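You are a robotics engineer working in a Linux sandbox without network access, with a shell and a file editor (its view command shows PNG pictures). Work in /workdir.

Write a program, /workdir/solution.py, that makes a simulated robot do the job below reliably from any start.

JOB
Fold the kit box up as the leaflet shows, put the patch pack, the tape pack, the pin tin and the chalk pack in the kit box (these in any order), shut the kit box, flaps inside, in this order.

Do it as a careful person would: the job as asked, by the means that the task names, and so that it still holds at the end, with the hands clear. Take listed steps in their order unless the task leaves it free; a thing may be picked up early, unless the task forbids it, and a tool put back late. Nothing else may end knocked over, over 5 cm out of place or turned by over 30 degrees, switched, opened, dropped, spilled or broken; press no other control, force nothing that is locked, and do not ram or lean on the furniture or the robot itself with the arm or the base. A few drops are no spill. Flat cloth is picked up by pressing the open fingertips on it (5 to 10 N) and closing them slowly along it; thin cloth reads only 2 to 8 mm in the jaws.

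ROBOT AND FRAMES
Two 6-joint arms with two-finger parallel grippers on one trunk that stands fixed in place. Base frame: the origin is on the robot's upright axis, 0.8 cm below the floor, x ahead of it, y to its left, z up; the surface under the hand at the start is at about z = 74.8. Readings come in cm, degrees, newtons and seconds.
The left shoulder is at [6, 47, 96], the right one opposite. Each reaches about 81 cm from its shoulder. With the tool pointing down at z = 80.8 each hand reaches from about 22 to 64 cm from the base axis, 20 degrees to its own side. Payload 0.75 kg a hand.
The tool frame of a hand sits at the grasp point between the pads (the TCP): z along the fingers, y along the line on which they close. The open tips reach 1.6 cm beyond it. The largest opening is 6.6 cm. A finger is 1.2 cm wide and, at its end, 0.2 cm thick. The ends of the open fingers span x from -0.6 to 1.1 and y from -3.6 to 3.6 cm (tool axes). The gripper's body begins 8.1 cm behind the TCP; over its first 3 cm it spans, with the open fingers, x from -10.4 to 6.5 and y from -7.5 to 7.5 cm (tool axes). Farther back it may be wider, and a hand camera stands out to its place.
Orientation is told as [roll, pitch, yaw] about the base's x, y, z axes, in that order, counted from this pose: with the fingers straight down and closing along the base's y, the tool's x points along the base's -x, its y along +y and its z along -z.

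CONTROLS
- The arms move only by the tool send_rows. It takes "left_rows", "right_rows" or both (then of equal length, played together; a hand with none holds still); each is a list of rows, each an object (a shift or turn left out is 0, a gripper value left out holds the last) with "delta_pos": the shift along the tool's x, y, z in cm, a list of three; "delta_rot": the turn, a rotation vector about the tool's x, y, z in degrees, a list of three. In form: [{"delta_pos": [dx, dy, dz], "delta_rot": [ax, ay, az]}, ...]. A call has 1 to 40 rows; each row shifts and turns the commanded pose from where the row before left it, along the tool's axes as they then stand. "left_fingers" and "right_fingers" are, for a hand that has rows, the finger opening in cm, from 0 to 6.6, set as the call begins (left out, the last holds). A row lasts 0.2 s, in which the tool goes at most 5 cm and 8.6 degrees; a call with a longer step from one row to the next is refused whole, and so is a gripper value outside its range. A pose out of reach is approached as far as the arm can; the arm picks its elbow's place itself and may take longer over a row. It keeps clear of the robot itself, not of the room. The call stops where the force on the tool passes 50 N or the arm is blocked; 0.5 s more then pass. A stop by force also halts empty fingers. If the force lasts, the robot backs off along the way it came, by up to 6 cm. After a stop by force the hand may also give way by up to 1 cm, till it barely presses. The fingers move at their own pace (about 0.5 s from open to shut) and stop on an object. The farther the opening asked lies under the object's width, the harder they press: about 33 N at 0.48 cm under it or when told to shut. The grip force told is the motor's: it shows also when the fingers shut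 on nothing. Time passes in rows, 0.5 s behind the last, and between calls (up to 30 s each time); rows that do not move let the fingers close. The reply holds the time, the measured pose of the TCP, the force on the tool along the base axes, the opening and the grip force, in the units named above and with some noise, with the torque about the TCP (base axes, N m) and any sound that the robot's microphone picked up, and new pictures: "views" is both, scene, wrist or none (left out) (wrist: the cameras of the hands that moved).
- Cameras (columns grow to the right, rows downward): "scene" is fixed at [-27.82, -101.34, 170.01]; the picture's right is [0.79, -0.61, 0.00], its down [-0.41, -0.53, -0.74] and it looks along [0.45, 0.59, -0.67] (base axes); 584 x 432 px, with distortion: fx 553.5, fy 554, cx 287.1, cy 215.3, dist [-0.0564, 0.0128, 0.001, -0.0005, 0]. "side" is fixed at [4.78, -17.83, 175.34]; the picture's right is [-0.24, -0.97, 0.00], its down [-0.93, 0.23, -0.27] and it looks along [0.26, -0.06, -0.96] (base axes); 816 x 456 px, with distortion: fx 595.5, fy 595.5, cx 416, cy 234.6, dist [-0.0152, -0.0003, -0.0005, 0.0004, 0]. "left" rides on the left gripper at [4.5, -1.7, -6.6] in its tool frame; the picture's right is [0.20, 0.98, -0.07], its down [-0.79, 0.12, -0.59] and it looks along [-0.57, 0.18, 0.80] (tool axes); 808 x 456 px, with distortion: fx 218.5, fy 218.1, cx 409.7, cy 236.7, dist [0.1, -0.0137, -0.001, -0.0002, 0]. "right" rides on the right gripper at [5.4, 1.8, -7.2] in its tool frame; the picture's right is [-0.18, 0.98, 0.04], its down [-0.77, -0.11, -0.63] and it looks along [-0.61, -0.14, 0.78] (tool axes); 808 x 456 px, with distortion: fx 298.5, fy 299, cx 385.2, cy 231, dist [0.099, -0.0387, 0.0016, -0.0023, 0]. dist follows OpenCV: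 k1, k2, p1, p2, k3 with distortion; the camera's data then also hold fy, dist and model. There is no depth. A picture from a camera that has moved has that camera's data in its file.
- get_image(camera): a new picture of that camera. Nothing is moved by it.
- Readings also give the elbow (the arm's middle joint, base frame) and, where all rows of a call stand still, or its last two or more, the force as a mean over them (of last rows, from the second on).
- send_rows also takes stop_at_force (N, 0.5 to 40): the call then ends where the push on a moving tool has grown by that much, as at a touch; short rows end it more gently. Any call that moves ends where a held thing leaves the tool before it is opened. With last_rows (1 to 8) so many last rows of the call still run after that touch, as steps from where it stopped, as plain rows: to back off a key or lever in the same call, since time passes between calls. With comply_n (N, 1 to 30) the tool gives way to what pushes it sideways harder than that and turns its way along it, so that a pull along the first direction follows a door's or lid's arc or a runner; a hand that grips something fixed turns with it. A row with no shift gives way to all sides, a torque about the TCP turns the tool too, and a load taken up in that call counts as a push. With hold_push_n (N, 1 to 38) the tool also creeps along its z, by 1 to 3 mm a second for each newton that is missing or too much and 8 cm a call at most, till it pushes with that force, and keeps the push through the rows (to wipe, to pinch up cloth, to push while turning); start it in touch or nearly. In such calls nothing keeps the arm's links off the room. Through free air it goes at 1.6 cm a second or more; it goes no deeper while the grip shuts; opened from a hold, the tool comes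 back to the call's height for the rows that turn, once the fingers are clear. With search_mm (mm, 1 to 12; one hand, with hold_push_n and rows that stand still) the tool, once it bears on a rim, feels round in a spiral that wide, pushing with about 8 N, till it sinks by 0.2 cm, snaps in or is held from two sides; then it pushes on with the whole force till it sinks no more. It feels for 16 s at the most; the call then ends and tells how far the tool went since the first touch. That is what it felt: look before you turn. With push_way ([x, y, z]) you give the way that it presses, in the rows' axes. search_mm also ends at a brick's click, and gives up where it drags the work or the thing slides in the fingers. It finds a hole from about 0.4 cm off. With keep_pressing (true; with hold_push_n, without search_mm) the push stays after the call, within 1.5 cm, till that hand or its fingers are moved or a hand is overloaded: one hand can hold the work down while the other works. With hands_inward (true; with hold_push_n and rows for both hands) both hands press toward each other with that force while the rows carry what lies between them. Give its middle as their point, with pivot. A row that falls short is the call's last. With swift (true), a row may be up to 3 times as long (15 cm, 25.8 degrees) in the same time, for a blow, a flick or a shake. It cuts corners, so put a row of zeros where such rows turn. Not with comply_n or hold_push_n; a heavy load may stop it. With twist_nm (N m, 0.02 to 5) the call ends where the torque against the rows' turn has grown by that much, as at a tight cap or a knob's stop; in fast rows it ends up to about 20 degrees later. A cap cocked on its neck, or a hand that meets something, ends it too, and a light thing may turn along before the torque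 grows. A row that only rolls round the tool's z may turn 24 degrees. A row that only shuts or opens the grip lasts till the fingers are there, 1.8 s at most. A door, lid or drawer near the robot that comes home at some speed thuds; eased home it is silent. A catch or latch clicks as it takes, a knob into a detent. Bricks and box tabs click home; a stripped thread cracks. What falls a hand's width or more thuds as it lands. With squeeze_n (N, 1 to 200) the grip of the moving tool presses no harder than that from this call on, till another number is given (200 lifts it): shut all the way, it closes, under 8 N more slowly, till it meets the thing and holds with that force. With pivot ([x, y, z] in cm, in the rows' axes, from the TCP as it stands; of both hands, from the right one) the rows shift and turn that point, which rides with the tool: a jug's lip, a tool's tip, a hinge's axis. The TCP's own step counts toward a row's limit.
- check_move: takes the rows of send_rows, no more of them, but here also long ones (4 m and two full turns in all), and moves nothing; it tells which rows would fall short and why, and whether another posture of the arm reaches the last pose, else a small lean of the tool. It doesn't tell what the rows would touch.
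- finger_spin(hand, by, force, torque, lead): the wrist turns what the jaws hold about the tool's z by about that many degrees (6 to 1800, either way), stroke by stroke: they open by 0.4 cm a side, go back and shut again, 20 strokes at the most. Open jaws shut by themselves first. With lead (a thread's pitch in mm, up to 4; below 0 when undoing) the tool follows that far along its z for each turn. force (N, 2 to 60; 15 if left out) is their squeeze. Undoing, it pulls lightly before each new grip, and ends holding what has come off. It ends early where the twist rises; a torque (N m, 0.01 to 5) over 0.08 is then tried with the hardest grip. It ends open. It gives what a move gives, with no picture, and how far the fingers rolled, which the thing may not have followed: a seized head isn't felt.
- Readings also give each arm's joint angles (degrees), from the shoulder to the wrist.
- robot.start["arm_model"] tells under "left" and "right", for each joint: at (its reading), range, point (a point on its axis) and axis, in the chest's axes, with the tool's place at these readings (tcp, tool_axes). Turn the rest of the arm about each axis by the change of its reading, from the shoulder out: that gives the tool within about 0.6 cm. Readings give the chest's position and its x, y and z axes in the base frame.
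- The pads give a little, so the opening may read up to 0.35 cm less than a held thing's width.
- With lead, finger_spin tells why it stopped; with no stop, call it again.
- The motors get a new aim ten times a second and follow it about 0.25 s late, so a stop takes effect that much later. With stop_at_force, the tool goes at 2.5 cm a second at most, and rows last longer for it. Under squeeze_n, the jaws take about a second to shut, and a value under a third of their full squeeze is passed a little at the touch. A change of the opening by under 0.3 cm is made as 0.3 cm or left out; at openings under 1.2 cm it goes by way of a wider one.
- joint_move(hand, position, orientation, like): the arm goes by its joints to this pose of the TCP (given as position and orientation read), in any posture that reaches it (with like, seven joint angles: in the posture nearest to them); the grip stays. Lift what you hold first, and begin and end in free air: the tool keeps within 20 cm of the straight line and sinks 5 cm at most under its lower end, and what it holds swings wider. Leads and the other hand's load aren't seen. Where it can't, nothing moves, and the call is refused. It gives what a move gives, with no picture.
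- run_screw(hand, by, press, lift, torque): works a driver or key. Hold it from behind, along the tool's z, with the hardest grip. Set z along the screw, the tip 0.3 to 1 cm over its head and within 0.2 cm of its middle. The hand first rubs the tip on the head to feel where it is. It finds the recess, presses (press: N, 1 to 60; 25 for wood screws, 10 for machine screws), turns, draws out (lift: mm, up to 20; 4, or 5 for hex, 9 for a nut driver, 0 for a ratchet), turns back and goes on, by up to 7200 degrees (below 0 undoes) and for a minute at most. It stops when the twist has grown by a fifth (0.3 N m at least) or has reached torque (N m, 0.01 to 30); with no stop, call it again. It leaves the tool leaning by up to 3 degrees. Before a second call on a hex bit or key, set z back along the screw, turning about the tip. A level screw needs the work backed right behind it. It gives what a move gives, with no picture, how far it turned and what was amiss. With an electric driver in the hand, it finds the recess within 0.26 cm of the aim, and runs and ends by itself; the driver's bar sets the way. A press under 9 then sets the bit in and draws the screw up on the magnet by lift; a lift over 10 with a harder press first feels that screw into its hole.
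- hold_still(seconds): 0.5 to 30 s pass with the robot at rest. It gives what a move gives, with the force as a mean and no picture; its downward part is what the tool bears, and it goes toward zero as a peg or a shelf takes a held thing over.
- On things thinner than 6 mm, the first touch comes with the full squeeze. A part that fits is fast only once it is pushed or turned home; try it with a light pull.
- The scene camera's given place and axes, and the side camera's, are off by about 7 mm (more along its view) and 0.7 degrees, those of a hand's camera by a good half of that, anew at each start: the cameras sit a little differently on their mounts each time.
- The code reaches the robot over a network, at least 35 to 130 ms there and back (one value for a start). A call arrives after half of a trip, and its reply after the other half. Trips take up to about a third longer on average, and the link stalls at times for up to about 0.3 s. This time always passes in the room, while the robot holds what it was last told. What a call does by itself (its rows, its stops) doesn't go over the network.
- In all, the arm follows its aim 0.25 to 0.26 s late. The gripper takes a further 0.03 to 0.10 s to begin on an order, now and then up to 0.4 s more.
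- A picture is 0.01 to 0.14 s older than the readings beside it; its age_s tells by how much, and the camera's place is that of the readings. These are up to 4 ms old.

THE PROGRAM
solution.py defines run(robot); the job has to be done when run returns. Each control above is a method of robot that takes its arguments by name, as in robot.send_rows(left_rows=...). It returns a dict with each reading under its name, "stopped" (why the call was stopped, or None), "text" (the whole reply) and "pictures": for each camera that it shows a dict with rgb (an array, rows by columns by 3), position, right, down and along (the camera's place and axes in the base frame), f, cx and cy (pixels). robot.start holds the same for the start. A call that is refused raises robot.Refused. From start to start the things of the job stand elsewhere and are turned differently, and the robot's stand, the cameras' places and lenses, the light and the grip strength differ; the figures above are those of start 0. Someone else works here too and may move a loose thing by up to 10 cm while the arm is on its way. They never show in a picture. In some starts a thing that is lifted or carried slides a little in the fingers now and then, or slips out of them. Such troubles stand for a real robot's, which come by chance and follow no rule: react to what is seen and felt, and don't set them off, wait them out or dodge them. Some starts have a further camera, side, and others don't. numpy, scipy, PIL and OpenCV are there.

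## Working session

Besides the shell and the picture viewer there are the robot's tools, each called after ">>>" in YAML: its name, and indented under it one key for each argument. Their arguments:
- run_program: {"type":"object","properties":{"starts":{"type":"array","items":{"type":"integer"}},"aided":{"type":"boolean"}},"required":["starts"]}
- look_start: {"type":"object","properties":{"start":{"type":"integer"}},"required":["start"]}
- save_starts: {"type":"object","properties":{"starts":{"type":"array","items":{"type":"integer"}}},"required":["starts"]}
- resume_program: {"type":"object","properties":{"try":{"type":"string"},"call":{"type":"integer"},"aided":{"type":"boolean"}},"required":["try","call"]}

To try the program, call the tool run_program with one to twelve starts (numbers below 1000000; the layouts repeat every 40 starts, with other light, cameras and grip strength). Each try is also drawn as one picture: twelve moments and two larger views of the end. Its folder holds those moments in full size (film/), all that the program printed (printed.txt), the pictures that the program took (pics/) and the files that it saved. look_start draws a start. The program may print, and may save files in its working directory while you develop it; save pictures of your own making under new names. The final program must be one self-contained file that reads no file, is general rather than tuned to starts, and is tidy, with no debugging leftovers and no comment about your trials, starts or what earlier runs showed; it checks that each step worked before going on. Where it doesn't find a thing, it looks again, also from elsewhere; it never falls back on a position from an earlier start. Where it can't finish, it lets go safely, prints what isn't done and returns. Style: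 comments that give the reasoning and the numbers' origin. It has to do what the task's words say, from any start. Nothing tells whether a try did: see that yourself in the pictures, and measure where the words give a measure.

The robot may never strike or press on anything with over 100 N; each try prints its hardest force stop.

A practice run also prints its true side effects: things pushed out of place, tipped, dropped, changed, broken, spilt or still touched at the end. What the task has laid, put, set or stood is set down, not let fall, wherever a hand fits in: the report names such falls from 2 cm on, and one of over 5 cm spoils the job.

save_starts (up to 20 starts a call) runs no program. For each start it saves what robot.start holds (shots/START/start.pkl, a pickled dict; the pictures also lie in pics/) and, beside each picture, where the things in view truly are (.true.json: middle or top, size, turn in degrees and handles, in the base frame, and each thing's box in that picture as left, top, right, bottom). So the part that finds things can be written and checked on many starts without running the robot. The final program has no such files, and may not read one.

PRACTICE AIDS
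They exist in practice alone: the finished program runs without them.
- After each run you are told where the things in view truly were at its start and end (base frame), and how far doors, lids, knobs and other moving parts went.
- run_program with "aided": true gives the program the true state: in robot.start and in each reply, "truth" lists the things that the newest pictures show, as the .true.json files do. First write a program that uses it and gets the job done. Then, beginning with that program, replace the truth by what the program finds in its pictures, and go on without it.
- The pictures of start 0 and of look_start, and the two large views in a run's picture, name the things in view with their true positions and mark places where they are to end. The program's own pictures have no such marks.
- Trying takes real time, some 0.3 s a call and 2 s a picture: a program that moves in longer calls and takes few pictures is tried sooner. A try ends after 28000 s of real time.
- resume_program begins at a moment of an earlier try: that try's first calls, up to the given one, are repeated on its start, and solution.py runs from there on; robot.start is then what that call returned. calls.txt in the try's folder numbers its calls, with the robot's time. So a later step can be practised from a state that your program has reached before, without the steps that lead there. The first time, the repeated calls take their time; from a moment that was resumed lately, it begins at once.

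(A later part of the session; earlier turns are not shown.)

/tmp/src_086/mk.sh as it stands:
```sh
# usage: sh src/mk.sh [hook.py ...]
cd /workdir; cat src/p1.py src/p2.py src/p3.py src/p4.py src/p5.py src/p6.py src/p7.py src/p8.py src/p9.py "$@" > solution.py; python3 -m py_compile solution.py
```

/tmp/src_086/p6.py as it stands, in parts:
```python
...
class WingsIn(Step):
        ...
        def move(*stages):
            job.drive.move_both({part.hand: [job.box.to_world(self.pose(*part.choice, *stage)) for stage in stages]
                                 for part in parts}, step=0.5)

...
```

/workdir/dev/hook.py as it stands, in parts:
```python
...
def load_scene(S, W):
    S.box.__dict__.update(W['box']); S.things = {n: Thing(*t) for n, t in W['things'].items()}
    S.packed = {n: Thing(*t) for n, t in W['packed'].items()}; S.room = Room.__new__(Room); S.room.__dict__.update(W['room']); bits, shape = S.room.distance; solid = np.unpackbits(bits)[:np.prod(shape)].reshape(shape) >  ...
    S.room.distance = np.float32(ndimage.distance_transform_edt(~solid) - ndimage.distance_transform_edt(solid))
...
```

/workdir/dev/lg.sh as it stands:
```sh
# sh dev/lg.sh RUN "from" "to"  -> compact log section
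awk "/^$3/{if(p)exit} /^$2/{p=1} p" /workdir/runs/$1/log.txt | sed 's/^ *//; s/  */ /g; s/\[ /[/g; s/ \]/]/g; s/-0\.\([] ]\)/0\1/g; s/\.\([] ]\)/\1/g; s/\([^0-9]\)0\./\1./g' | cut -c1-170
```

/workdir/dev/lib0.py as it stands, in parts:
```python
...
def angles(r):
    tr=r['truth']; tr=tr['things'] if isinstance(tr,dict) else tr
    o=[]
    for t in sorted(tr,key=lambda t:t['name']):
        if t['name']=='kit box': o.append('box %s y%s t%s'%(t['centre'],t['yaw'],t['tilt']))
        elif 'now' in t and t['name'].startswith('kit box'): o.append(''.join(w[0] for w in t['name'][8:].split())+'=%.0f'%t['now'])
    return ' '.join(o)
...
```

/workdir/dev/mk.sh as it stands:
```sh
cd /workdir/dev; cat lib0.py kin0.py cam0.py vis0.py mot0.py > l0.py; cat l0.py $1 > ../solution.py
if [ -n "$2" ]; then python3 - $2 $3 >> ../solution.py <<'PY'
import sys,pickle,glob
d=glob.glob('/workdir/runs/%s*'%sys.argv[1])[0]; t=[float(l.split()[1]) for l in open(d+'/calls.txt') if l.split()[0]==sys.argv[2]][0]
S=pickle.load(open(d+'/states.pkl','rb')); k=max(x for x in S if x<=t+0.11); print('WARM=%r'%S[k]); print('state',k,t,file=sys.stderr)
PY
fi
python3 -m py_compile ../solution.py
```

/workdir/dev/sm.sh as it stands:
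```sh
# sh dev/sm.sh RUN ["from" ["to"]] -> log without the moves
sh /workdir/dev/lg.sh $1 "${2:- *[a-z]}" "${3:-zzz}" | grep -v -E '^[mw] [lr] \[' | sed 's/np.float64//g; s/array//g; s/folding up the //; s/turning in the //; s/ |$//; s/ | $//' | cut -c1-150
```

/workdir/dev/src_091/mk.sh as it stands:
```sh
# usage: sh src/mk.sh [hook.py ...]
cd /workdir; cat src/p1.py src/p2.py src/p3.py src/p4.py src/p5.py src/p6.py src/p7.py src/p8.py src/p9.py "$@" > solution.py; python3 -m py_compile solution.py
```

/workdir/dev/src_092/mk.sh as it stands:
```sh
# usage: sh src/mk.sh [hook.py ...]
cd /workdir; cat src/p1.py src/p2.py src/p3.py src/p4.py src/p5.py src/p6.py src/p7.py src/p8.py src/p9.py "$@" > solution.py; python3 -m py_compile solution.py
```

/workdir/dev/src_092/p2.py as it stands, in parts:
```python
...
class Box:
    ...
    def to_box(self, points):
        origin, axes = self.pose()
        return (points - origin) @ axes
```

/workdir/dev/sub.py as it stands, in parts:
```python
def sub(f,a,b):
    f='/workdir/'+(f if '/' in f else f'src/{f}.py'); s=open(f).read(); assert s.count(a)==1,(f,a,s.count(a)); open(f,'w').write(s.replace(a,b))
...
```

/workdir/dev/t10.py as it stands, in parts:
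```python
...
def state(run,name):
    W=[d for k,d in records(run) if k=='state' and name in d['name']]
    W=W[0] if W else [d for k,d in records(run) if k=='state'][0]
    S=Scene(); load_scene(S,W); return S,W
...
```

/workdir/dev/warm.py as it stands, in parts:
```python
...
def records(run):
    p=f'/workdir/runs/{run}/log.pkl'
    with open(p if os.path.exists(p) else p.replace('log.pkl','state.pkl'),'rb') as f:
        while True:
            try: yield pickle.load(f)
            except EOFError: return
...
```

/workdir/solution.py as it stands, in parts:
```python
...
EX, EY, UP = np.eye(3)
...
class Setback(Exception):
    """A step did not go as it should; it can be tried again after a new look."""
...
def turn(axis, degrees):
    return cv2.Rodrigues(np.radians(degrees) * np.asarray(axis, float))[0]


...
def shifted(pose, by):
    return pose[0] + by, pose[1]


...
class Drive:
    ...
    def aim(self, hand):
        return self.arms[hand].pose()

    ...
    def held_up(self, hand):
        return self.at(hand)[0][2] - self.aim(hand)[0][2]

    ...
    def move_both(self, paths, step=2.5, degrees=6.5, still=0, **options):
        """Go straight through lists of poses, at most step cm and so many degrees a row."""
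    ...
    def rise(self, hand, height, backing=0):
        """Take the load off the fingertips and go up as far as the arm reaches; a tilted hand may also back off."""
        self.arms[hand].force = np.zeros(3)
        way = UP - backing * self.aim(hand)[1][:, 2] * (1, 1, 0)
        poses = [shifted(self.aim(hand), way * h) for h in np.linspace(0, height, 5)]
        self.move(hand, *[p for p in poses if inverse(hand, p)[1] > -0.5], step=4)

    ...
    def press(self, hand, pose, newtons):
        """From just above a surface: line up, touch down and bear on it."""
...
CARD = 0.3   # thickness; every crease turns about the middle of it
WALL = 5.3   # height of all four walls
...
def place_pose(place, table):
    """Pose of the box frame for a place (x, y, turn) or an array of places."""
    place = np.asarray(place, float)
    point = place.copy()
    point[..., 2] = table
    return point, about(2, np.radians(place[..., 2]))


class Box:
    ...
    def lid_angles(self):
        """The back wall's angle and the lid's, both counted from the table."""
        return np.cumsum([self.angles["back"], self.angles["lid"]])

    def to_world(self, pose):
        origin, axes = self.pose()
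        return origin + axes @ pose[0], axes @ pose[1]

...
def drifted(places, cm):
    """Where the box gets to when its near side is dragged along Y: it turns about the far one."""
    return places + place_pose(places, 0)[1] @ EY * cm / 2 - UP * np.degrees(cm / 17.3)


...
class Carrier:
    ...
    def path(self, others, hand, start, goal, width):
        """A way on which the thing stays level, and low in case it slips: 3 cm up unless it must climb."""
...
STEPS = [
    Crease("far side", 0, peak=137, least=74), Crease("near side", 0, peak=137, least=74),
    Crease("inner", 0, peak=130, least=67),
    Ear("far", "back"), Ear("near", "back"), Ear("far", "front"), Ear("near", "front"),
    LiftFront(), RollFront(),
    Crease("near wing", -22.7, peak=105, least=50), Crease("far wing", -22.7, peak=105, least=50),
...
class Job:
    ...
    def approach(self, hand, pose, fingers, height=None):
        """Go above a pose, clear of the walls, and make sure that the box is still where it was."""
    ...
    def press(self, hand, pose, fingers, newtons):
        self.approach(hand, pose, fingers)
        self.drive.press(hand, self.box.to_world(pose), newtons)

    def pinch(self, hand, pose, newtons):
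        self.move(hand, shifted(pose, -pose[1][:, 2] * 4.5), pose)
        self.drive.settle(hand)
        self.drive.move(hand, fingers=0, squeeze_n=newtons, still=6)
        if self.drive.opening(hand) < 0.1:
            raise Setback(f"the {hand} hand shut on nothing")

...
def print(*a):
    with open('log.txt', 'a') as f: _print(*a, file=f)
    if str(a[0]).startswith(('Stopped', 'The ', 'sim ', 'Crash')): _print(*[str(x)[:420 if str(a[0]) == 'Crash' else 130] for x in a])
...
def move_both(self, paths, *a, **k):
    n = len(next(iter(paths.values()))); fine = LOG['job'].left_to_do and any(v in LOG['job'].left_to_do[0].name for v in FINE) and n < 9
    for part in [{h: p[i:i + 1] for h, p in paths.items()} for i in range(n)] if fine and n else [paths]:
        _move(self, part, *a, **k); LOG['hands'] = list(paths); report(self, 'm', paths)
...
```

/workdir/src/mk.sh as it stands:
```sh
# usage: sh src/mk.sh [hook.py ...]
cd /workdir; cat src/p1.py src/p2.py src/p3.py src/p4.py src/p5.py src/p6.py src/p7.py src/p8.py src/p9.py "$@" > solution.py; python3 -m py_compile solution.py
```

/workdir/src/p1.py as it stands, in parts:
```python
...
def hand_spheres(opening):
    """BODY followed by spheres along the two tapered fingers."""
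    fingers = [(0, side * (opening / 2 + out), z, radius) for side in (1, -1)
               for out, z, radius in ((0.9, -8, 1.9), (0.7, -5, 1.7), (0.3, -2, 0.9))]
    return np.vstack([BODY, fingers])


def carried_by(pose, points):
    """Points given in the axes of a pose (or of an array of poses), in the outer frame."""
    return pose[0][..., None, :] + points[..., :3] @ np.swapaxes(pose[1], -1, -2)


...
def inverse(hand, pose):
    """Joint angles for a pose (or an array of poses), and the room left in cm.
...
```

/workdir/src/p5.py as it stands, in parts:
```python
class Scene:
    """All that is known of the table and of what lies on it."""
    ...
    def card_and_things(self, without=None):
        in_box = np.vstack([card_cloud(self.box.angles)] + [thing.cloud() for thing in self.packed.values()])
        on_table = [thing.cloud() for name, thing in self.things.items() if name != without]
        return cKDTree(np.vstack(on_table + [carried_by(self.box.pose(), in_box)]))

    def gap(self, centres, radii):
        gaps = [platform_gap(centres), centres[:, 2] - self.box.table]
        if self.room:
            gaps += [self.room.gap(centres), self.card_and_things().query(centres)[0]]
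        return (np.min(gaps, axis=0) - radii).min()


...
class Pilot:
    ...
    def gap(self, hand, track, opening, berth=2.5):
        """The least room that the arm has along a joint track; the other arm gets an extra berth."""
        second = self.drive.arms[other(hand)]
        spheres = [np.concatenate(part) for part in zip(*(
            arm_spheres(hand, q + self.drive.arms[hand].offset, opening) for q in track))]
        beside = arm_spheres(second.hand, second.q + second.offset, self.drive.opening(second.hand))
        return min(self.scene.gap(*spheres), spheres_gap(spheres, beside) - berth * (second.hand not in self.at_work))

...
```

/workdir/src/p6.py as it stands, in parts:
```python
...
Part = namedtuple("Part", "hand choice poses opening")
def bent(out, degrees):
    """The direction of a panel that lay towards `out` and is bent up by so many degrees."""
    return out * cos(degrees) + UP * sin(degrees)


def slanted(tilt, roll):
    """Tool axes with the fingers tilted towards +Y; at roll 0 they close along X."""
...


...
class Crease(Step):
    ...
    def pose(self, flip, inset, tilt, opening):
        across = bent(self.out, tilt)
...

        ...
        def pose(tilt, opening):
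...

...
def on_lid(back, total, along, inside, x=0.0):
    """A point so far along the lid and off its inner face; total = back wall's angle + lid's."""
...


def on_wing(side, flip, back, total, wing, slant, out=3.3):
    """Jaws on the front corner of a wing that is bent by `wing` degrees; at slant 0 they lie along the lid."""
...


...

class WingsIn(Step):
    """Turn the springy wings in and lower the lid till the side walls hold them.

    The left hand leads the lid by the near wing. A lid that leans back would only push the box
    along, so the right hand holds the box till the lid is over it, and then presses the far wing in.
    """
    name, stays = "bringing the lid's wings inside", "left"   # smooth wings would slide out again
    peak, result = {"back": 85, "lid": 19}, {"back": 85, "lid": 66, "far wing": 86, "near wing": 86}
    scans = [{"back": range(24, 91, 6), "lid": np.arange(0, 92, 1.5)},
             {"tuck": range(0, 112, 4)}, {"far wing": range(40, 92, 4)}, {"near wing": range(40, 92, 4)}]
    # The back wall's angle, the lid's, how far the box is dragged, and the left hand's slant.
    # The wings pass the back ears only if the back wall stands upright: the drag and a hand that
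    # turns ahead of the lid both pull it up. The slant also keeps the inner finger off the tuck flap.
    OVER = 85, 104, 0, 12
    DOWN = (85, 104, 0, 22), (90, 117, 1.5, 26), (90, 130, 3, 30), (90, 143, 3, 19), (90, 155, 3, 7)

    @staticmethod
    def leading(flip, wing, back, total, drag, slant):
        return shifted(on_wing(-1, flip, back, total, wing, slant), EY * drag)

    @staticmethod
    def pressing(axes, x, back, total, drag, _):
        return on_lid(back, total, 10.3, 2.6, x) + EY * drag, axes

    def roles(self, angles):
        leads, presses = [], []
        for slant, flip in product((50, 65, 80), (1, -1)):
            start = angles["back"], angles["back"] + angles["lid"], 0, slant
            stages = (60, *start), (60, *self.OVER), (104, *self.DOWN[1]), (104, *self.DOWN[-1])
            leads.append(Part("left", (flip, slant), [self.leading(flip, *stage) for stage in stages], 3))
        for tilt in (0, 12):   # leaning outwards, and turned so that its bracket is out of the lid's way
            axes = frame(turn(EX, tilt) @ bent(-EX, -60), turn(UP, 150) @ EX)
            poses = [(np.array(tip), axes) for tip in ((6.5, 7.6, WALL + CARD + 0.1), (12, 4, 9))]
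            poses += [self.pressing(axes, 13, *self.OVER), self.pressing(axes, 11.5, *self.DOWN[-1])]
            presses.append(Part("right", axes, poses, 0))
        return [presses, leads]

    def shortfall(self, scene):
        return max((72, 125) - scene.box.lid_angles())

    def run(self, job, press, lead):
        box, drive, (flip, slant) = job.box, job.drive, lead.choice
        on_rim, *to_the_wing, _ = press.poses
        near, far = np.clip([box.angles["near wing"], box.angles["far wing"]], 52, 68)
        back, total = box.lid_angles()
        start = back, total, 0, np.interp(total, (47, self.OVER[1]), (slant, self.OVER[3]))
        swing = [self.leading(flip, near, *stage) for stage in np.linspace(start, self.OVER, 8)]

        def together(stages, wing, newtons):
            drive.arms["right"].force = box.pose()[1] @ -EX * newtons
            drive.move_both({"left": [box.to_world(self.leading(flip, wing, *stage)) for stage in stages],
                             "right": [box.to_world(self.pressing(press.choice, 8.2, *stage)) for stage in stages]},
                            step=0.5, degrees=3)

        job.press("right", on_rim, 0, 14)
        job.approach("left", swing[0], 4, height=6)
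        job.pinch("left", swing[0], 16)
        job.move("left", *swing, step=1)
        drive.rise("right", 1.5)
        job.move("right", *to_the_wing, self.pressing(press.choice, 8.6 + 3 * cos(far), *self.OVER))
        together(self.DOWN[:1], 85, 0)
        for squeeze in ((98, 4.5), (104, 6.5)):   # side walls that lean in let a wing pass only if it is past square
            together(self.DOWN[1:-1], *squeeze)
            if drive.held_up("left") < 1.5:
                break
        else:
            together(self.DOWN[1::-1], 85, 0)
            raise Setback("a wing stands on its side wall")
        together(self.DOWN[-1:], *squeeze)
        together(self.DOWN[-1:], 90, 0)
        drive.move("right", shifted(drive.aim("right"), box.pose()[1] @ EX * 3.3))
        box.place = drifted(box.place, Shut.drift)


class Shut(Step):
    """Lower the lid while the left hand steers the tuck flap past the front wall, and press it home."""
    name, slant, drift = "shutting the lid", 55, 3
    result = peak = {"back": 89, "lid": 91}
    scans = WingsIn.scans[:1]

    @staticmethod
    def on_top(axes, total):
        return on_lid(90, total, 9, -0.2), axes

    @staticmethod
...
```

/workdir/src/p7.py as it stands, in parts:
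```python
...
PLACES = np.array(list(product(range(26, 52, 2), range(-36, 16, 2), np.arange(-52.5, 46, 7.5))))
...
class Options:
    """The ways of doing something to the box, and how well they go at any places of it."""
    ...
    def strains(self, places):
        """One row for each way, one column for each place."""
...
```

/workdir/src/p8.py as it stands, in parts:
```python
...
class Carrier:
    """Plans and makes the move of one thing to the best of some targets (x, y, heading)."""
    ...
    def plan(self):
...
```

```bash
cd /workdir; for r in 093_start201 093_start208; do echo == $r; sh dev/lg.sh $r "bringing" "shutting" | cut -c1-170 | grep -A9 -m1 "^m l \[-9.* -1[89]"; done; cat src/p7.py
```

```text
== 093_start201
m l [-9.7 -18.9 20] e[-.2 -.2 0] F[-3 7 1] w3.92/0 t22.8 
m l [-9.6 -18.5 13.8] e[-.1 .2 -.3] F[-4 7 1] w3.92/0 t22.4 
m l [-9.5 -18.8 14] e[0 -.1 -.1] F[-3 5 2] w.22/20 t22.3 
m l [-10.2 -3.8 17] e[-.2 -.4 1.2] F[5 -6 4] w.49/20 t-6.4 ba=66 li=13 nw=49
m r [6.6 7.6 7.4] e[.1 0 .2] F[1 3 -2] w.00/15 t31.4 
m r [10.1 -3.6 14.8] e[.2 .1 0] F[5 5 -2] w.00/15 t31.3 fw=68
m l [-9 -3.6 16.1] e[-.5 -.5 .3] F[-6 5 5] w.22/20 t-1.2 r [9 -4 14.6] e[.8 -.4 -.2] F[6 4 -4] w.00/16 t30.9 ba=52 li=40 fw=87 nw=80
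m l [-8.3 3.2 13.8] e[-.6 -2.5 3.9] F[-1 -7 26] w.30/21 t7.9 r [7 5.2 9.8] e[-1.2 .6 .3] F[-2 -5 5] w.00/15 t32.0 li=62 fbe=104 fw=97 nw=87
m l [-7.4 5.3 10.7] e[.1 -.4 .7] F[1 -1 6] w.27/20 t12.5 r [5.8 5.5 9.7] e[-2.4 .8 .1] F[-3 -5 2] w.00/15 t32.1 in=89 li=76 nw=54
m l [-7.3 6 8.1] e[.1 -.4 .6] F[3 -1 5] w.22/19 t12.0 r [5.8 6.2 7.8] e[-2.4 .9 .3] F[-3 -5 5] w.00/15 t32.2 
== 093_start208
m l [-9.2 -19.1 19.8] e[0 -.1 -.2] F[-4 9 -1] w4.02/0 t16.9 
m l [-9.2 -18.9 13.7] e[-.1 .1 -.3] F[-5 7 0] w4.02/0 t16.7 
m l [-9 -19.1 13.9] e[.1 -.1 0] F[-4 6 1] w.22/29 t16.4 
m l [-9.7 -3.6 16.4] e[-.2 -.4 .6] F[4 -3 1] w.22/17 t-5.6 li=11
m r [6.4 7.6 7.3] e[-.1 0 .1] F[1 1 -3] w.00/0 t31.5 
m r [9.8 -3.6 14.8] e[0 0 0] F[4 5 -1] w.00/0 t31.4 ba=88
m l [-8.7 -3.2 15.7] e[-.3 -.2 0] F[-1 1 3] w.24/17 t-1.7 r [9 -4.1 14.7] e[.8 -.5 -.1] F[6 3 -2] w.00/0 t31.1 li=16 fw=78 nw=79
m l [-8.1 5.1 10.6] e[-.3 -.6 .7] F[-1 0 7] w.30/18 t4.9 r [7.8 4.8 9.7] e[-.4 .1 .1] F[-1 -5 2] w.00/0 t31.5 li=51 fw=104 nw=86
m l [-8 5.9 8] e[-.2 -.5 .6] F[0 1 6] w.35/17 t6.8 r [7.6 5.6 7.6] e[-.6 .3 .1] F[0 -4 2] w.00/0 t31.9 tu=106 fw=87
m l [-8.4 6 8] e[-.2 -.5 .6] F[3 -2 -1] w.38/18 t1.7 r [7.9 5.6 7.4] e[-.3 .3 0] F[-3 -4 0] w.00/0 t31.6 
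# ---------------------------------------------------------------- where to do each step

PLACES = np.array(list(product(range(26, 52, 2), range(-36, 16, 2), np.arange(-52.5, 46, 7.5))))
MOVE_STRAIN, THING_STRAIN = 4, 1.5   # moving the box is as bad as a margin of 1 cm; a thing less so
BERTH = 2                            # kept between the things and the card or a finger at work


def strain(margin):
    """The cost of having so many cm to spare: none from 3 up, steep below 0."""
    return np.maximum(0, 3 - margin) ** 2 + 30 * np.maximum(0, -margin)


def part_spheres(part, count=None):
    spheres = hand_spheres(part.opening)[:count]
    return np.vstack([carried_by(pose, spheres) for pose in part.poses]), np.tile(spheres[:, 3], len(part.poses))


class Options:
    """The ways of doing something to the box, and how well they go at any places of it."""

    def __init__(self, room, roles, angles, peak):
        self.room, self.roles = room, roles
        before, after = card_cloud(angles), card_cloud({**angles, **peak})
        moved = norm(after - before) > 0.1
        swept = np.vstack([before, after[moved]])
        self.card = swept[np.unique(np.round(swept / 2.5), axis=0, return_index=True)[1]]
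        spine = [on_panel(angles, name, EY * y) for name, y in (("front", 11), ("lid", -24))]
        self.resting = np.array([(x, y, 0) for x, y in product((-5, 5), (-5, 5))] + [p for p in spine if p[2] < 1])
        fingers = [part_spheres(part)[0] for role in roles for part in role]
        self.footprint = np.array([point for point in np.vstack([swept] + fingers) if point[2] < 4.5]) * (1, 1, 0)
        still, anywhere = cKDTree(before[~moved]), cKDTree(swept)

        def own_strain(part):
            centres, radii = part_spheres(part, len(BODY))
            card = still if len(part.poses) > 1 else anywhere
            return strain((np.minimum(card.query(centres)[0] + 1.5, centres[:, 2] + 2) - radii).min())

        self.own = [[own_strain(part) + 0.01 * rank for rank, part in enumerate(role)] for role in roles]
        self.ways = list(product(*roles))
        self.handicaps = [strain(spheres_gap(*map(part_spheres, way)) + 1.5) if len(way) > 1 else 0
                          for way in self.ways]

    def shun(self, failed):
        self.handicaps = [handicap + MOVE_STRAIN * (way is failed) for way, handicap in zip(self.ways, self.handicaps)]

    def part_strain(self, part, box):
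        points, axes = map(np.array, zip(*part.poses))
        tips, (centres, radii) = carried_by(box, points), part_spheres(part)
        q, reach = inverse(part.hand, (tips, box[1][:, None] @ axes))
        rolls_over = (np.abs(np.diff(q[..., 5])) > np.pi).any(axis=1)   # through the wrist's end stop
        reach = reach.min(axis=1) - 20 * rolls_over
        clear = (self.room.gap(carried_by(box, centres)) - radii).min(axis=1)
        backed = np.where(points[:, 2] < 0.8, self.room.inside(tips), 9).min(axis=1)
        return strain(reach) + strain(clear + 1) + strain(backed)

    def strains(self, places):
        """One row for each way, one column for each place."""
        box = place_pose(places, self.room.table)
        card = (strain(self.room.gap(carried_by(box, self.card)).min(axis=1) + 2)
                + strain(self.room.inside(carried_by(box, self.resting)).min(axis=1)))
        parts = [[own + self.part_strain(part, box) for part, own in zip(role, owns)]
                 for role, owns in zip(self.roles, self.own)]
        return np.array([card + handicap + sum(way) for way, handicap in zip(product(*parts), self.handicaps)])

    def best(self, places):
        """The way that does best at the worst of some places, and its strain."""
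        strains = self.strains(np.atleast_2d(places)).max(axis=1)
        return self.ways[strains.argmin()], strains.min()

    def covers(self, places, thing):
        """For each place, whether the card or a finger would come too near the thing."""
        origins, axes = place_pose(places, thing.middle[2])
        distances = cKDTree(self.footprint).query(np.einsum("ni,nij->nj", thing.middle - origins, axes))[0]
        return distances < thing.radius + BERTH


def box_grips(angles):
    """To move the box, pinch a wall; while none stands, press both fingertips on the floor."""
    walls = [(out * at + bent(out, angles[name]) * 3.3, bent(out, angles[name]), out)
             for name, out, at in (("far side", EX, 8.65), ("near side", -EX, 8.65), ("front", EY, 7.82))
             if angles[name] > 68]
    if not walls:
        return [Part(hand, "press", [(EY * y + UP * CARD, slanted(tilt, roll))], OPEN)
                for hand, y, tilt, roll in product(HANDS, (0, -5), (0, 25, -25), (0, 180))]
    return [Part(hand, "pinch", [(point, frame(-up, flip * out) @ turn(EY, lean))], 3)
            for lean, (point, up, out), hand, flip in product((0, 25, -25), walls, HANDS, (1, -1))]


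def drifted(places, cm):
    """Where the box gets to when its near side is dragged along Y: it turns about the far one."""
    return places + place_pose(places, 0)[1] @ EY * cm / 2 - UP * np.degrees(cm / 17.3)


class Planner:
    """Chooses the box's place for each step: both hands reach only a small part of the table."""

    def __init__(self, scene, steps):
        self.scene, self.options = scene, {}
        angles = scene.box.angles
        for step in steps:
            self.options[step] = Options(scene.room, step.roles(angles), angles, step.peak)
            angles = {**angles, **step.result}
        self.on_grid = {step: self.options[step].strains(drifted(PLACES, step.drift)).min(axis=0) for step in steps}

    def moving(self):
        return Options(self.scene.room, [box_grips(self.scene.box.angles)], self.scene.box.angles, {})

    def move_strains(self, goals):
        """Pressed on the table, the blank follows a turn of only about 1.5 degrees for each cm."""
        here, moving = self.scene.box.place, self.moving()
        strains = moving.strains(np.linspace(here, goals, 5).reshape(-1, 3)).reshape(-1, 5, len(goals))
        too_sharp = np.maximum(0, np.abs(goals - here)[:, 2] - 1.5 * norm((goals - here)[:, :2]) - 3)
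        return strains.max(axis=1).min(axis=0) / 2 + (MOVE_STRAIN + too_sharp) * (moving.ways[0][0].choice == "press")

    def places(self, steps):
        """The cheapest row of places for the steps that are left, found from the last one back."""
        here = self.scene.box.place
        places = np.vstack([here, PLACES])
        tables, ahead = [], 0
        for step in steps[::-1]:
            options, unmoved = self.options[step], here if step is steps[0] else drifted(here, step.drift)
            staying = np.append(options.best(unmoved)[1], self.on_grid[step]) + ahead
            in_the_way = sum(options.covers(places, thing) for thing in self.scene.things.values())
            going = staying + MOVE_STRAIN + THING_STRAIN * in_the_way + 0.05 * norm((places - here) * (1, 1, 0.3))
            if step.drift:
                going += np.inf
            elif step is steps[0]:
                likely = np.argsort(going)
                going[likely[:150]] += self.move_strains(places[likely[:150]])
                going[likely[150:]] = np.inf
            ahead = np.minimum(staying, going.min())
            tables.insert(0, (staying, going))
        chosen = [0]
        for staying, going in tables:
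            chosen.append(going.argmin() if going.min() < staying[chosen[-1]] else chosen[-1])
        return places[chosen[1:]]

    def needed_ground(self, steps, places):
        """Points of the table that the box or a finger will pass over."""
        points = []
        for step, start, goal in zip(steps, [self.scene.box.place, *places], places):
            lane = np.linspace(goal, start, 2 + int(norm(goal - start) / 6))
            points.append(carried_by(place_pose(lane, self.scene.box.table), self.options[step].footprint[::2]))
        return np.vstack([part.reshape(-1, 3) for part in points])
```

```bash
cd /workdir; cp -r src dev/src_093; cat dev/sub.py; cat dev/t10.py; cat > /tmp/e1.py <<'EOF'
exec(open('/workdir/dev/sub.py').read())
s=open('/workdir/src/p6.py').read()
a=s.index('class WingsIn(Step):'); b=s.index('class Shut(Step):')
new='''class WingsIn(Step):
    """Turn the springy wings in and lower the lid till the side walls hold them.

    The left hand leads the lid by the near wing. A lid that leans back would only push the box
    along, so the right hand holds the box till the lid is over it. Then its jaws straddle the
    lid's far crease: one finger presses that wing in, and the other backs the lid, which would
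    else turn away with the whole box when the left hand twists the near wing in.
    """
    name, stays = "bringing the lid's wings inside", "left"   # smooth wings would slide out again
    peak, result = {"back": 85, "lid": 19}, {"back": 85, "lid": 66, "far wing": 86, "near wing": 86}
    scans = [{"back": range(24, 91, 6), "lid": np.arange(0, 92, 1.5)},
             {"tuck": range(0, 112, 4)}, {"far wing": range(40, 92, 4)}, {"near wing": range(40, 92, 4)}]
    # The back wall's angle, the lid's, how far the box is dragged, and the left hand's slant.
    # The wings pass the back ears only if the back wall stands upright: the drag and a hand that
    # turns ahead of the lid both pull it up. The slant also keeps the inner finger off the tuck flap.
    OVER = 85, 104, 0, 12
    DOWN = (85, 104, 0, 22), (90, 117, 1, 26), (90, 130, 2, 30), (90, 143, 2, 19), (90, 155, 2, 7)
    STRADDLE = 4.6

    @staticmethod
    def leading(flip, wing, back, total, drag, slant):
        return shifted(on_wing(-1, flip, back, total, wing, slant), EY * drag)

    def straddling(self, axes, x, back, total, drag, _):
        """The outer fingertip 2.7 cm down the wing; the inner one then lies on the lid at any of its angles."""
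        inwards = -axes[:, 1] * np.sign(axes[0, 1])
        return on_lid(back, total, 10.3, 2.7, x) + EY * drag + inwards * self.STRADDLE / 2, axes

    def roles(self, angles):
        leads, presses = [], []
        for slant, flip in product((50, 65, 80), (1, -1)):
            start = angles["back"], angles["back"] + angles["lid"], 0, slant
            stages = (60, *start), (60, *self.OVER), (104, *self.DOWN[1]), (104, *self.DOWN[-1])
            leads.append(Part("left", (flip, slant), [self.leading(flip, *stage) for stage in stages], 3))
        for tilt, roll in product((0, 8), (35, 215)):
            axes = turn(EX, tilt) @ turn(EY, 30) @ slanted(0, roll)
            poses = [(np.array(tip), axes) for tip in ((4.5, 7.6, WALL + CARD + 0.1), (12, 5, 9.5))]
            poses += [self.straddling(axes, 14.6, 85, 104, -1, 0), self.straddling(axes, 11.5, *self.DOWN[-1])]
            presses.append(Part("right", axes, poses, self.STRADDLE))
        return [presses, leads]

    def shortfall(self, scene):
        return max((72, 125) - scene.box.lid_angles())

    def run(self, job, press, lead):
        box, drive, (flip, slant) = job.box, job.drive, lead.choice
        on_rim, *round_the_wing, _ = press.poses
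        near, (back, total) = np.clip(box.angles["near wing"], 52, 68), box.lid_angles()
        start = back, total, 0, np.interp(total, (47, self.OVER[1]), (slant, self.OVER[3]))
        swing = [self.leading(flip, near, *stage) for stage in np.linspace(start, self.OVER, 8)]

        def together(stages, wing, newtons):
            drive.arms["right"].force = box.pose()[1] @ -EX * newtons
            for stage in stages:   # the creases are viscous, and need the pause after each stage
                drive.move_both({"left": [box.to_world(self.leading(flip, wing, *stage))],
                                 "right": [box.to_world(self.straddling(press.choice, 8.4, *stage))]},
                                step=0.5, degrees=3, still=3)
            return drive.held_up("left") < 1.4

        job.press("right", on_rim, 0, 22)
        job.approach("left", swing[0], 4, height=6)
        job.pinch("left", swing[0], 16)
        job.move("left", *swing, step=0.7)
        drive.rise("right", 3)
        job.move("right", *round_the_wing, self.straddling(press.choice, 11, 85, 104, -0.5, 0), fingers=self.STRADDLE)
        together(self.DOWN[:1], 75, 2)
        for squeeze in ((100, 4), (108, 5.5)):   # side walls that lean in let a wing pass only if it is past square
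            together(self.DOWN[:2], *squeeze)
            inside = together(self.DOWN[2:-1], *squeeze)
            if inside:
                break
        together(self.DOWN[-1:] if inside else self.DOWN[:1], *squeeze)
        together(self.DOWN[-1:] if inside else [self.OVER], 90 if inside else near, 0)
        drive.move("right", shifted(drive.aim("right"), box.pose()[1] @ (3.5 if inside else 6, -0.5, 0.8)))
        if not inside:   # let go up here, the lid would fling the box round
            job.move("left", *swing[:2:-1], step=0.7)
            raise Setback("a wing stands on its side wall")
        box.place = drifted(box.place, Shut.drift)


'''
s=s[:a]+new+s[b:]
s=s.replace('name, slant, drift = "shutting the lid", 55, 3','name, slant, drift = "shutting the lid", 55, 2')
open('/workdir/src/p6.py','w').write(s)
sub('p7','''    """Where the box gets to when its near side is dragged along Y: it turns about the far one."""
    return places + place_pose(places, 0)[1] @ EY * cm / 2 - UP * np.degrees(cm / 17.3)''','''    """Where the box gets to when it is dragged along its Y."""
    return places + place_pose(places, 0)[1] @ EY * cm''')
EOF
python3 /tmp/e1.py; sh src/mk.sh; python3 - <<'EOF'
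import sys; sys.path.insert(0,'/workdir')
from solution import *
np.set_printoptions(precision=2,suppress=True)
W=STEPS[-2]
for roll in (35,215):
    a=turn(EY,30)@slanted(0,roll); print(a.T)
for tilt in (0,8):
  a=turn(EX,tilt)@turn(EY,30)@slanted(0,35)
  for st in W.DOWN:
    p,_=W.straddling(a,8.4,*st); inw=-a[:,1]*np.sign(a[0,1]); B=p+inw*2.3; n=bent(-EY,st[1]+90)
    o=on_lid(st[0],st[1],0,0)+EY*st[2]
    print(tilt,st[1],'B x',B[0].round(2),'inside',((B-o)@n).round(2),'with corner',((B-o)@n+0.6*abs(a[:,0]@n)).round(2),'along',((B-o)@bent(-EY,st[1])).round(1))
EOF
```

```text
def sub(f,a,b):
    f='/workdir/'+(f if '/' in f else f'src/{f}.py'); s=open(f).read(); assert s.count(a)==1,(f,a,s.count(a)); open(f,'w').write(s.replace(a,b))
def between(f,a,b,new):
    f='/workdir/'+(f if '/' in f else f'src/{f}.py'); s=open(f).read(); assert s.count(a)==1,(f,a,s.count(a)); i=s.index(a); j=s.index(b,i+1) if b else len(s); open(f,'w').write(s[:i]+new+s[j:])
# best places / strains of steps for logged states: python3 dev/t10.py 'glob' "step substr" ...
exec(open('/workdir/dev/off.py').read())
H=open('/workdir/dev/hook.py').read(); exec(H[H.index('def load_scene'):H.index('_carry = ')])
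def state(run,name):
    W=[d for k,d in records(run) if k=='state' and name in d['name']]
    W=W[0] if W else [d for k,d in records(run) if k=='state'][0]
    S=Scene(); load_scene(S,W); return S,W
if __name__=='__main__':
  for run in sorted(os.path.basename(p) for g in sys.argv[1].split(',') for p in glob.glob('/workdir/runs/'+g)):
    try: S,W=state(run,'far side')
    except IndexError: continue
    A=dict(S.box.angles); out=[]
    for st in STEPS:
        if any(x in st.name for x in sys.argv[2:]):
            O=Options(S.room,st.roles(A),A,st.peak); M=O.strains(PLACES); i=M.min(0).argmin(); way=O.ways[M[:,i].argmin()]
            out.append('%s %.1f@%s n%d %s'%(st.name[:5],M.min(),PLACES[i].round().astype(int).tolist(),(M.min(0)<M.min()+4).sum(),[p.choice for p in way if isinstance(p.choice,tuple)] if 'rais' in st.name else ''))
        A={**A,**st.result}
    print(run[-3:],*out)
[[-0.5   0.82  0.29]
 [ 0.71  0.57 -0.41]
 [-0.5   0.   -0.87]]
[[ 0.5  -0.82 -0.29]
 [-0.71 -0.57  0.41]
 [-0.5   0.   -0.87]]
0 104 B x 5.14 inside -0.32 with corner 0.12 along 11.5
0 117 B x 5.14 inside -0.51 with corner -0.15 along 10.8
0 130 B x 5.14 inside -0.53 with corner -0.27 along 10.0
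0 143 B x 5.14 inside -0.39 with corner -0.23 along 9.3
0 155 B x 5.14 inside -0.12 with corner -0.07 along 8.7
8 104 B x 5.14 inside -0.45 with corner -0.06 along 11.1
8 117 B x 5.14 inside -0.54 with corner -0.24 along 10.3
8 130 B x 5.14 inside -0.47 with corner -0.26 along 9.6
8 143 B x 5.14 inside -0.23 with corner -0.14 along 8.9
8 155 B x 5.14 inside 0.13 with corner 0.15 along 8.3
```

```bash
cd /workdir; python3 dev/t10.py '093*' bringing shutting; cp solution.py /tmp/new.py; cat dev/src_093/p?.py > solution.py; echo OLD; python3 dev/t10.py '093*' bringing | head -4; sh src/mk.sh
```

```text
201 bring 0.9@[36, -12, -30] n4  shutt 0.0@[30, -20, 0] n558 
202 bring 0.7@[36, -12, -30] n5  shutt 0.0@[32, -24, 0] n512 
203 bring 0.4@[36, -12, -30] n12  shutt 0.0@[30, -24, -8] n966 
204 bring 1.4@[38, -10, -38] n9  shutt 0.0@[36, 4, 0] n577 
206 bring 0.7@[36, -12, -30] n3  shutt 0.0@[32, -24, 0] n344 
207 bring 1.6@[38, -10, -38] n9  shutt 0.0@[36, 0, -8] n777 
208 bring 0.3@[36, -12, -30] n14  shutt 0.0@[30, -24, -8] n707 
209 bring 0.6@[36, -12, -30] n12  shutt 0.0@[30, -20, 0] n802 
210 bring 0.3@[36, -12, -30] n16  shutt 0.0@[32, -24, 0] n775 
OLD
201 bring 0.9@[36, -12, -30] n4 
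202 bring 0.7@[36, -12, -30] n5 
203 bring 0.4@[36, -12, -30] n12 
204 bring 1.4@[38, -10, -38] n9 
```

```bash
cd /workdir; cat src/p5.py | head -75; sh dev/sm.sh 093_start206 "raising" "bringing" | head -30
```

```text
class Scene:
    """All that is known of the table and of what lies on it."""

    def __init__(self):
        self.box = Box(table=74.5)   # the task's figure; calibration finds the true height
        self.things = {}             # those on the table, in the base frame
        self.packed = {}             # those in the box, in its frame
        self.room = None

    def find(self, views, name=None, within=np.inf):
        """Note where some views show one thing, or all; returns whether any was seen."""
        expected = dict.fromkeys(SIZES, carried_by(self.box.pose(), EY * 30)[0])
        expected.update({n: carried_by(self.box.pose(), thing.middle)[0] for n, thing in self.packed.items()})
        expected.update({n: thing.middle for n, thing in self.things.items()})
        in_box = name is not None and np.abs(self.box.to_box(expected[name])).max() < 8
        rims = carried_by(self.box.pose(), folded_edges(self.box.angles)[0])
        walls = rims[np.abs(rims[:, 2] - self.box.table - 4) < 2, :2]
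        found = find_things(views, expected, self.box.table + CARD * in_box, walls, within)
        found = {n: thing for n, thing in found.items() if name in (n, None)}
        self.things.update(found)
        return bool(found)

    def map(self, views):
        self.find(views)
        self.room = Room(views, self.box, self.things.values())

    def card_and_things(self, without=None):
        in_box = np.vstack([card_cloud(self.box.angles)] + [thing.cloud() for thing in self.packed.values()])
        on_table = [thing.cloud() for name, thing in self.things.items() if name != without]
        return cKDTree(np.vstack(on_table + [carried_by(self.box.pose(), in_box)]))

    def gap(self, centres, radii):
        gaps = [platform_gap(centres), centres[:, 2] - self.box.table]
        if self.room:
            gaps += [self.room.gap(centres), self.card_and_things().query(centres)[0]]
        return (np.min(gaps, axis=0) - radii).min()


# ---------------------------------------------------------------- moving about

def bearing_from(hand, point):
    away = point - SHOULDER[hand]
    return np.degrees(np.arctan2(away[1], away[0]))


def leaning(bearing, tilt, heading):
    """Tool axes with the fingers tilted towards `bearing` and the camera facing `heading`."""
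    return turn([sin(bearing), -cos(bearing), 0], tilt) @ turn(UP, heading) @ POINTING_DOWN


def spheres_gap(a, b):
    """Room between two arms. The robot keeps its thick parts 1.5 cm farther apart than its thin ones."""
    return (cdist(a[0], b[0]) - 1.35 * (a[1][:, None] + b[1])).min() + 1


class Pilot:
    """Takes the hands through free air and points their cameras."""

    # Drawn in above the robot's platform, out of the other hand's way and sight.
    REST = {"left": (np.array([27.0, 38, 104]), POINTING_DOWN),
            "right": (np.array([27.0, -42, 104]), POINTING_DOWN)}

    def __init__(self, drive, scene):
        self.drive, self.scene = drive, scene
        self.at_work = set()   # hands that must not be sent out of the way

    def gap(self, hand, track, opening, berth=2.5):
        """The least room that the arm has along a joint track; the other arm gets an extra berth."""
        second = self.drive.arms[other(hand)]
        spheres = [np.concatenate(part) for part in zip(*(
            arm_spheres(hand, q + self.drive.arms[hand].offset, opening) for q in track))]
        beside = arm_spheres(second.hand, second.q + second.offset, self.drive.opening(second.hand))
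        return min(self.scene.gap(*spheres), spheres_gap(spheres, beside) - berth * (second.hand not in self.at_work))

    def route(self, hand, pose, opening):
raising the back wall and the lid
moving the box to [44.0, -4.0, 7.5]
[2321] look .61 [43.9 -4.1 7.6] d[-.1 -.1 .1]
[2386] look .65 [43.8 -3.9 6.7] d[-.1 .2 -.9] ba=44(43) li=5(6)
packing the tape pack
moving the box to [40.0, 4.0, 37.5]
[2425] look .43 [39.8 4.1 37.5] d[-.2 .1 0]
[2440] look .44 [39.8 3.9 37.8] d[-.2 -.1 .3]
[2440] look6 .44 [39.8 3.9 37.8] d[-.2 -.1 .3]
[2440] look13 .45 [39.8 3.9 37.8] d[-.2 -.1 .3]
find ('tape pack',) {'within': 12} True ('ta', ([52.4, 28.2]), 117, 9.6, 4.2, 'd', ([.4, -.8]))
[2489] look .52 [39.5 4.2 38.6] d[-.4 .3 .8]
find ('tape pack',) {'within': 4} True ('ta', ([36.5, 5.2]), 36, 7.6, 3.8, 'd', ([.6, .7]))
packing the pin tin
find ('pin tin',) {'within': 12} True ('pi', ([45.9, 47.2]), 45, 4.7, 4.7, 'd', ([-.1, .2]))
a finger came down on the pin tin
[2531] look .51 [39.5 4.3 39] d[0 .1 .3]
find ('pin tin',) {'within': 12} True ('pi', ([44.8, 44.5]), 45, 4.7, 4.7, 'd', ([-1.1, -2.7]))
find ('pin tin',) {'within': 12} True ('pi', ([44.8, 44.6]), 0, 4.6, 4.6, 'd', ([0 , .1]))
[2581] look .43 [39.6 4.2 38.7] d[.1 -.1 -.3]
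[2597] look .48 [39.5 4.2 38.9] d[0 0 -.1]
[2597] look6 .49 [39.5 4.2 38.9] d[0 0 -.1]
[2597] look13 .49 [39.5 4.2 38.9] d[0 0 -.1]
find ('pin tin',) {'within': 4} True ('pi', ([43.6, 4.7]), 135, 4.7, 4.7, 'd', ([-.5, .1]))
packing the patch pack
find ('patch pack',) {'within': 12} True ('pa', ([46.3, 38.6]), 30, 5.7, 5.4, 'd', ([.3, -.4]))
[2651] look .41 [39.5 4.4 39.4] d[.1 .2 .6]
[2667] look .51 [39.6 4.4 39] d[.1 .1 .1]
[2667] look6 .51 [39.6 4.4 39] d[.1 .1 .1]
[2667] look13 .51 [39.6 4.4 39] d[.1 .1 .1]
```

```bash
cd /workdir; cat > dev/t26.py <<'EOF'
# slot strains of the packing steps: python3 dev/t26.py RUN..
__name__='x'; exec(open('/workdir/dev/t10.py').read())
for run in sys.argv[1:]:
    S,W=state(run,'pin tin'); box=S.box; print(run,box.place.round(1))
    for st in STEPS[-6:-2]:
        O=Options(S.room,st.roles(box.angles),box.angles,st.peak); M=O.strains(PLACES).min(0)
        print('  ',st.name,O.strains(box.place[None])[:,0].round(1),'best',M.min().round(1),(M<3).sum())
    st=STEPS[-5]; others=S.card_and_things(without='pin tin')
    for roll in range(0,360,45):
        pose=box.to_world((np.append(st.slot[:2],0.7),slanted(0,roll))); sp=hand_spheres(5.3); r=[]
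        for lift in (0,5,9):
            c=carried_by(shifted(pose,UP*lift),sp); r.append((inverse('left',shifted(pose,UP*lift))[1],(others.query(c)[0]-sp[:,3]).min(),(S.room.gap(c)-sp[:,3]).min()))
        print('     roll',roll,np.min(r,axis=0).round(1))
EOF
python3 dev/t26.py 093_start206 093_start210
```

```text
093_start206 [39.5  4.2 38.6]
   packing the tape pack [ 0.3 41.9  0.3] best 0.0 344
   packing the pin tin [ 9.7 36.4  0.3] best 0.0 133
   packing the patch pack [ 0.3 45.3  0.3] best 0.0 188
   packing the chalk pack [10.1 52.   0.4] best 0.1 49
     roll 0 [ 4.9 -1.1  0.8]
     roll 45 [ 4.9 -0.2 -0.6]
     roll 90 [ 4.9 -0.  -1.3]
     roll 135 [ 4.9 -0.2  1.7]
     roll 180 [-0.9 -1.1  0.8]
     roll 225 [ 4.9 -0.2  2.1]
     roll 270 [ 4.9 -0.   2. ]
     roll 315 [ 4.9 -0.2  1.8]
093_start210 [37.7  3.3 14.8]
   packing the tape pack [0. 0. 0.] best 0.0 1163
   packing the pin tin [0. 0. 0.] best 0.0 803
   packing the patch pack [0. 0. 0.] best 0.0 922
   packing the chalk pack [0. 0. 0.] best 0.0 604
     roll 0 [ 4.3 -1.1 12.9]
     roll 45 [ 4.3 -0.1 11.1]
     roll 90 [ 4.3 -0.2 10.8]
     roll 135 [ 4.3 -0.1  7.4]
     roll 180 [ 4.3 -1.1 11.2]
     roll 225 [ 2.6 -0.1 11.1]
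     roll 270 [ 4.3 -0.2 11.5]
     roll 315 [ 4.3 -0.1 12.2]
```

```bash
cd /workdir; sh dev/sm.sh 093_start210 "packing the tape" "packing the chalk" | head -30; cat > dev/t26.py <<'EOF'
# plans of the packing steps from logged states: python3 dev/t26.py RUN..
__name__='x'; exec(open('/workdir/dev/t10.py').read())
import types, solution
class Done(Exception): pass
def run_(self):
    p=self.plan(); b=self.scene.box; g=p.path[-1]
    print('  ',self.name,p.hand,'from',self.scene.things[self.name].middle[:2].round(),'to',b.to_box(np.append(p.target[:2],0))[:2].round(1),round(p.target[2]-b.place[2]),'z',(g[1][:,2]@b.pose()[1]).round(1),'y',(g[1][:,1]@b.pose()[1]).round(1),'strain',round(p.strain,1)); raise Done
solution.Carrier.run=run_
for run in sorted(os.path.basename(p) for g in sys.argv[1:] for p in glob.glob('/workdir/runs/'+g)):
    Ws=[d for k,d in records(run) if k=='state' and 'packing' in d['name']]
    if Ws: print(run)
    for W in Ws:
        S=Scene(); load_scene(S,W); st=[s for s in STEPS if s.name==W['name']][0]
        if 'tape' in st.name: S.box.place=Ws[min(1,len(Ws)-1)]['box']['place']
        job=types.SimpleNamespace(scene=S,box=S.box,rounds=0,setbacks=0,drive=types.SimpleNamespace(arms={h:types.SimpleNamespace(**a) for h,a in W['arms'].items()}))
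        try: st.run(job,None)
        except Done: pass
        except Setback as e: print('  ',e)
EOF
python3 dev/t26.py 093_start206 093_start210
```

```text
packing the tape pack
find ('tape pack',) {'within': 12} True ('ta', ([31.8, 31.1]), 150, 7.8, 3.9, 'd', ([-.2, .1]))
[1946] look .60 [37.7 3.3 14.8] d[-.3 .6 -.2]
find ('tape pack',) {'within': 4} True ('ta', ([34.8, 5.1]), 15, 7.7, 3.8, 'd', ([.3, .4]))
packing the pin tin
find ('pin tin',) {'within': 12} True ('pi', ([35.8, 37.1]), 180, 4.6, 4.3, 'd', ([-.2, .1]))
[1990] look .60 [37.8 3.2 14.9] d[.1 -.1 .1]
find ('pin tin',) {'within': 4} True ('pi', ([41.9, 2]), 135, 4.3, 4.3, 'd', ([-.1, .3]))
packing the patch pack
find ('patch pack',) {'within': 12} True ('pa', ([40 , 25.1]), 180, 5.7, 5.5, 'd', ([0 , .1]))
[2027] look .66 [37.7 3.3 14.9] d[-.1 .1 0]
find ('patch pack',) {'within': 4} True ('pa', ([35.4, -.4]), 16, 5.7, 5.7, 'd', ([-.3, .1]))
093_start206Traceback (most recent call last):
  File "/workdir/dev/t26.py", line 16, in <module>
    try: st.run(job,None)
         ~~~~~~^^^^^^^^^^
  File "/workdir/src/p8.py", line 199, in run
    Carrier(job, self.thing, targets, box.table + CARD, dislike).run()
    ~~~~~~~~~~~~~~~~~~~~~~~~~~~~~~~~~~~~~~~~~~~~~~~~~~~~~~~~~~~~~~~~^^
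  File "/workdir/src/p8.py", line 98, in run
    drive, (hand, pick, width, path, target, _) = self.job.drive, self.close_in()
                                                                  ~~~~~~~~~~~~~^^
  File "/workdir/src/p8.py", line 89, in close_in
    self.job.pilot.make_room(plan.hand)
    ^^^^^^^^^^^^^^
AttributeError: 'types.SimpleNamespace' object has no attribute 'pilot'
```

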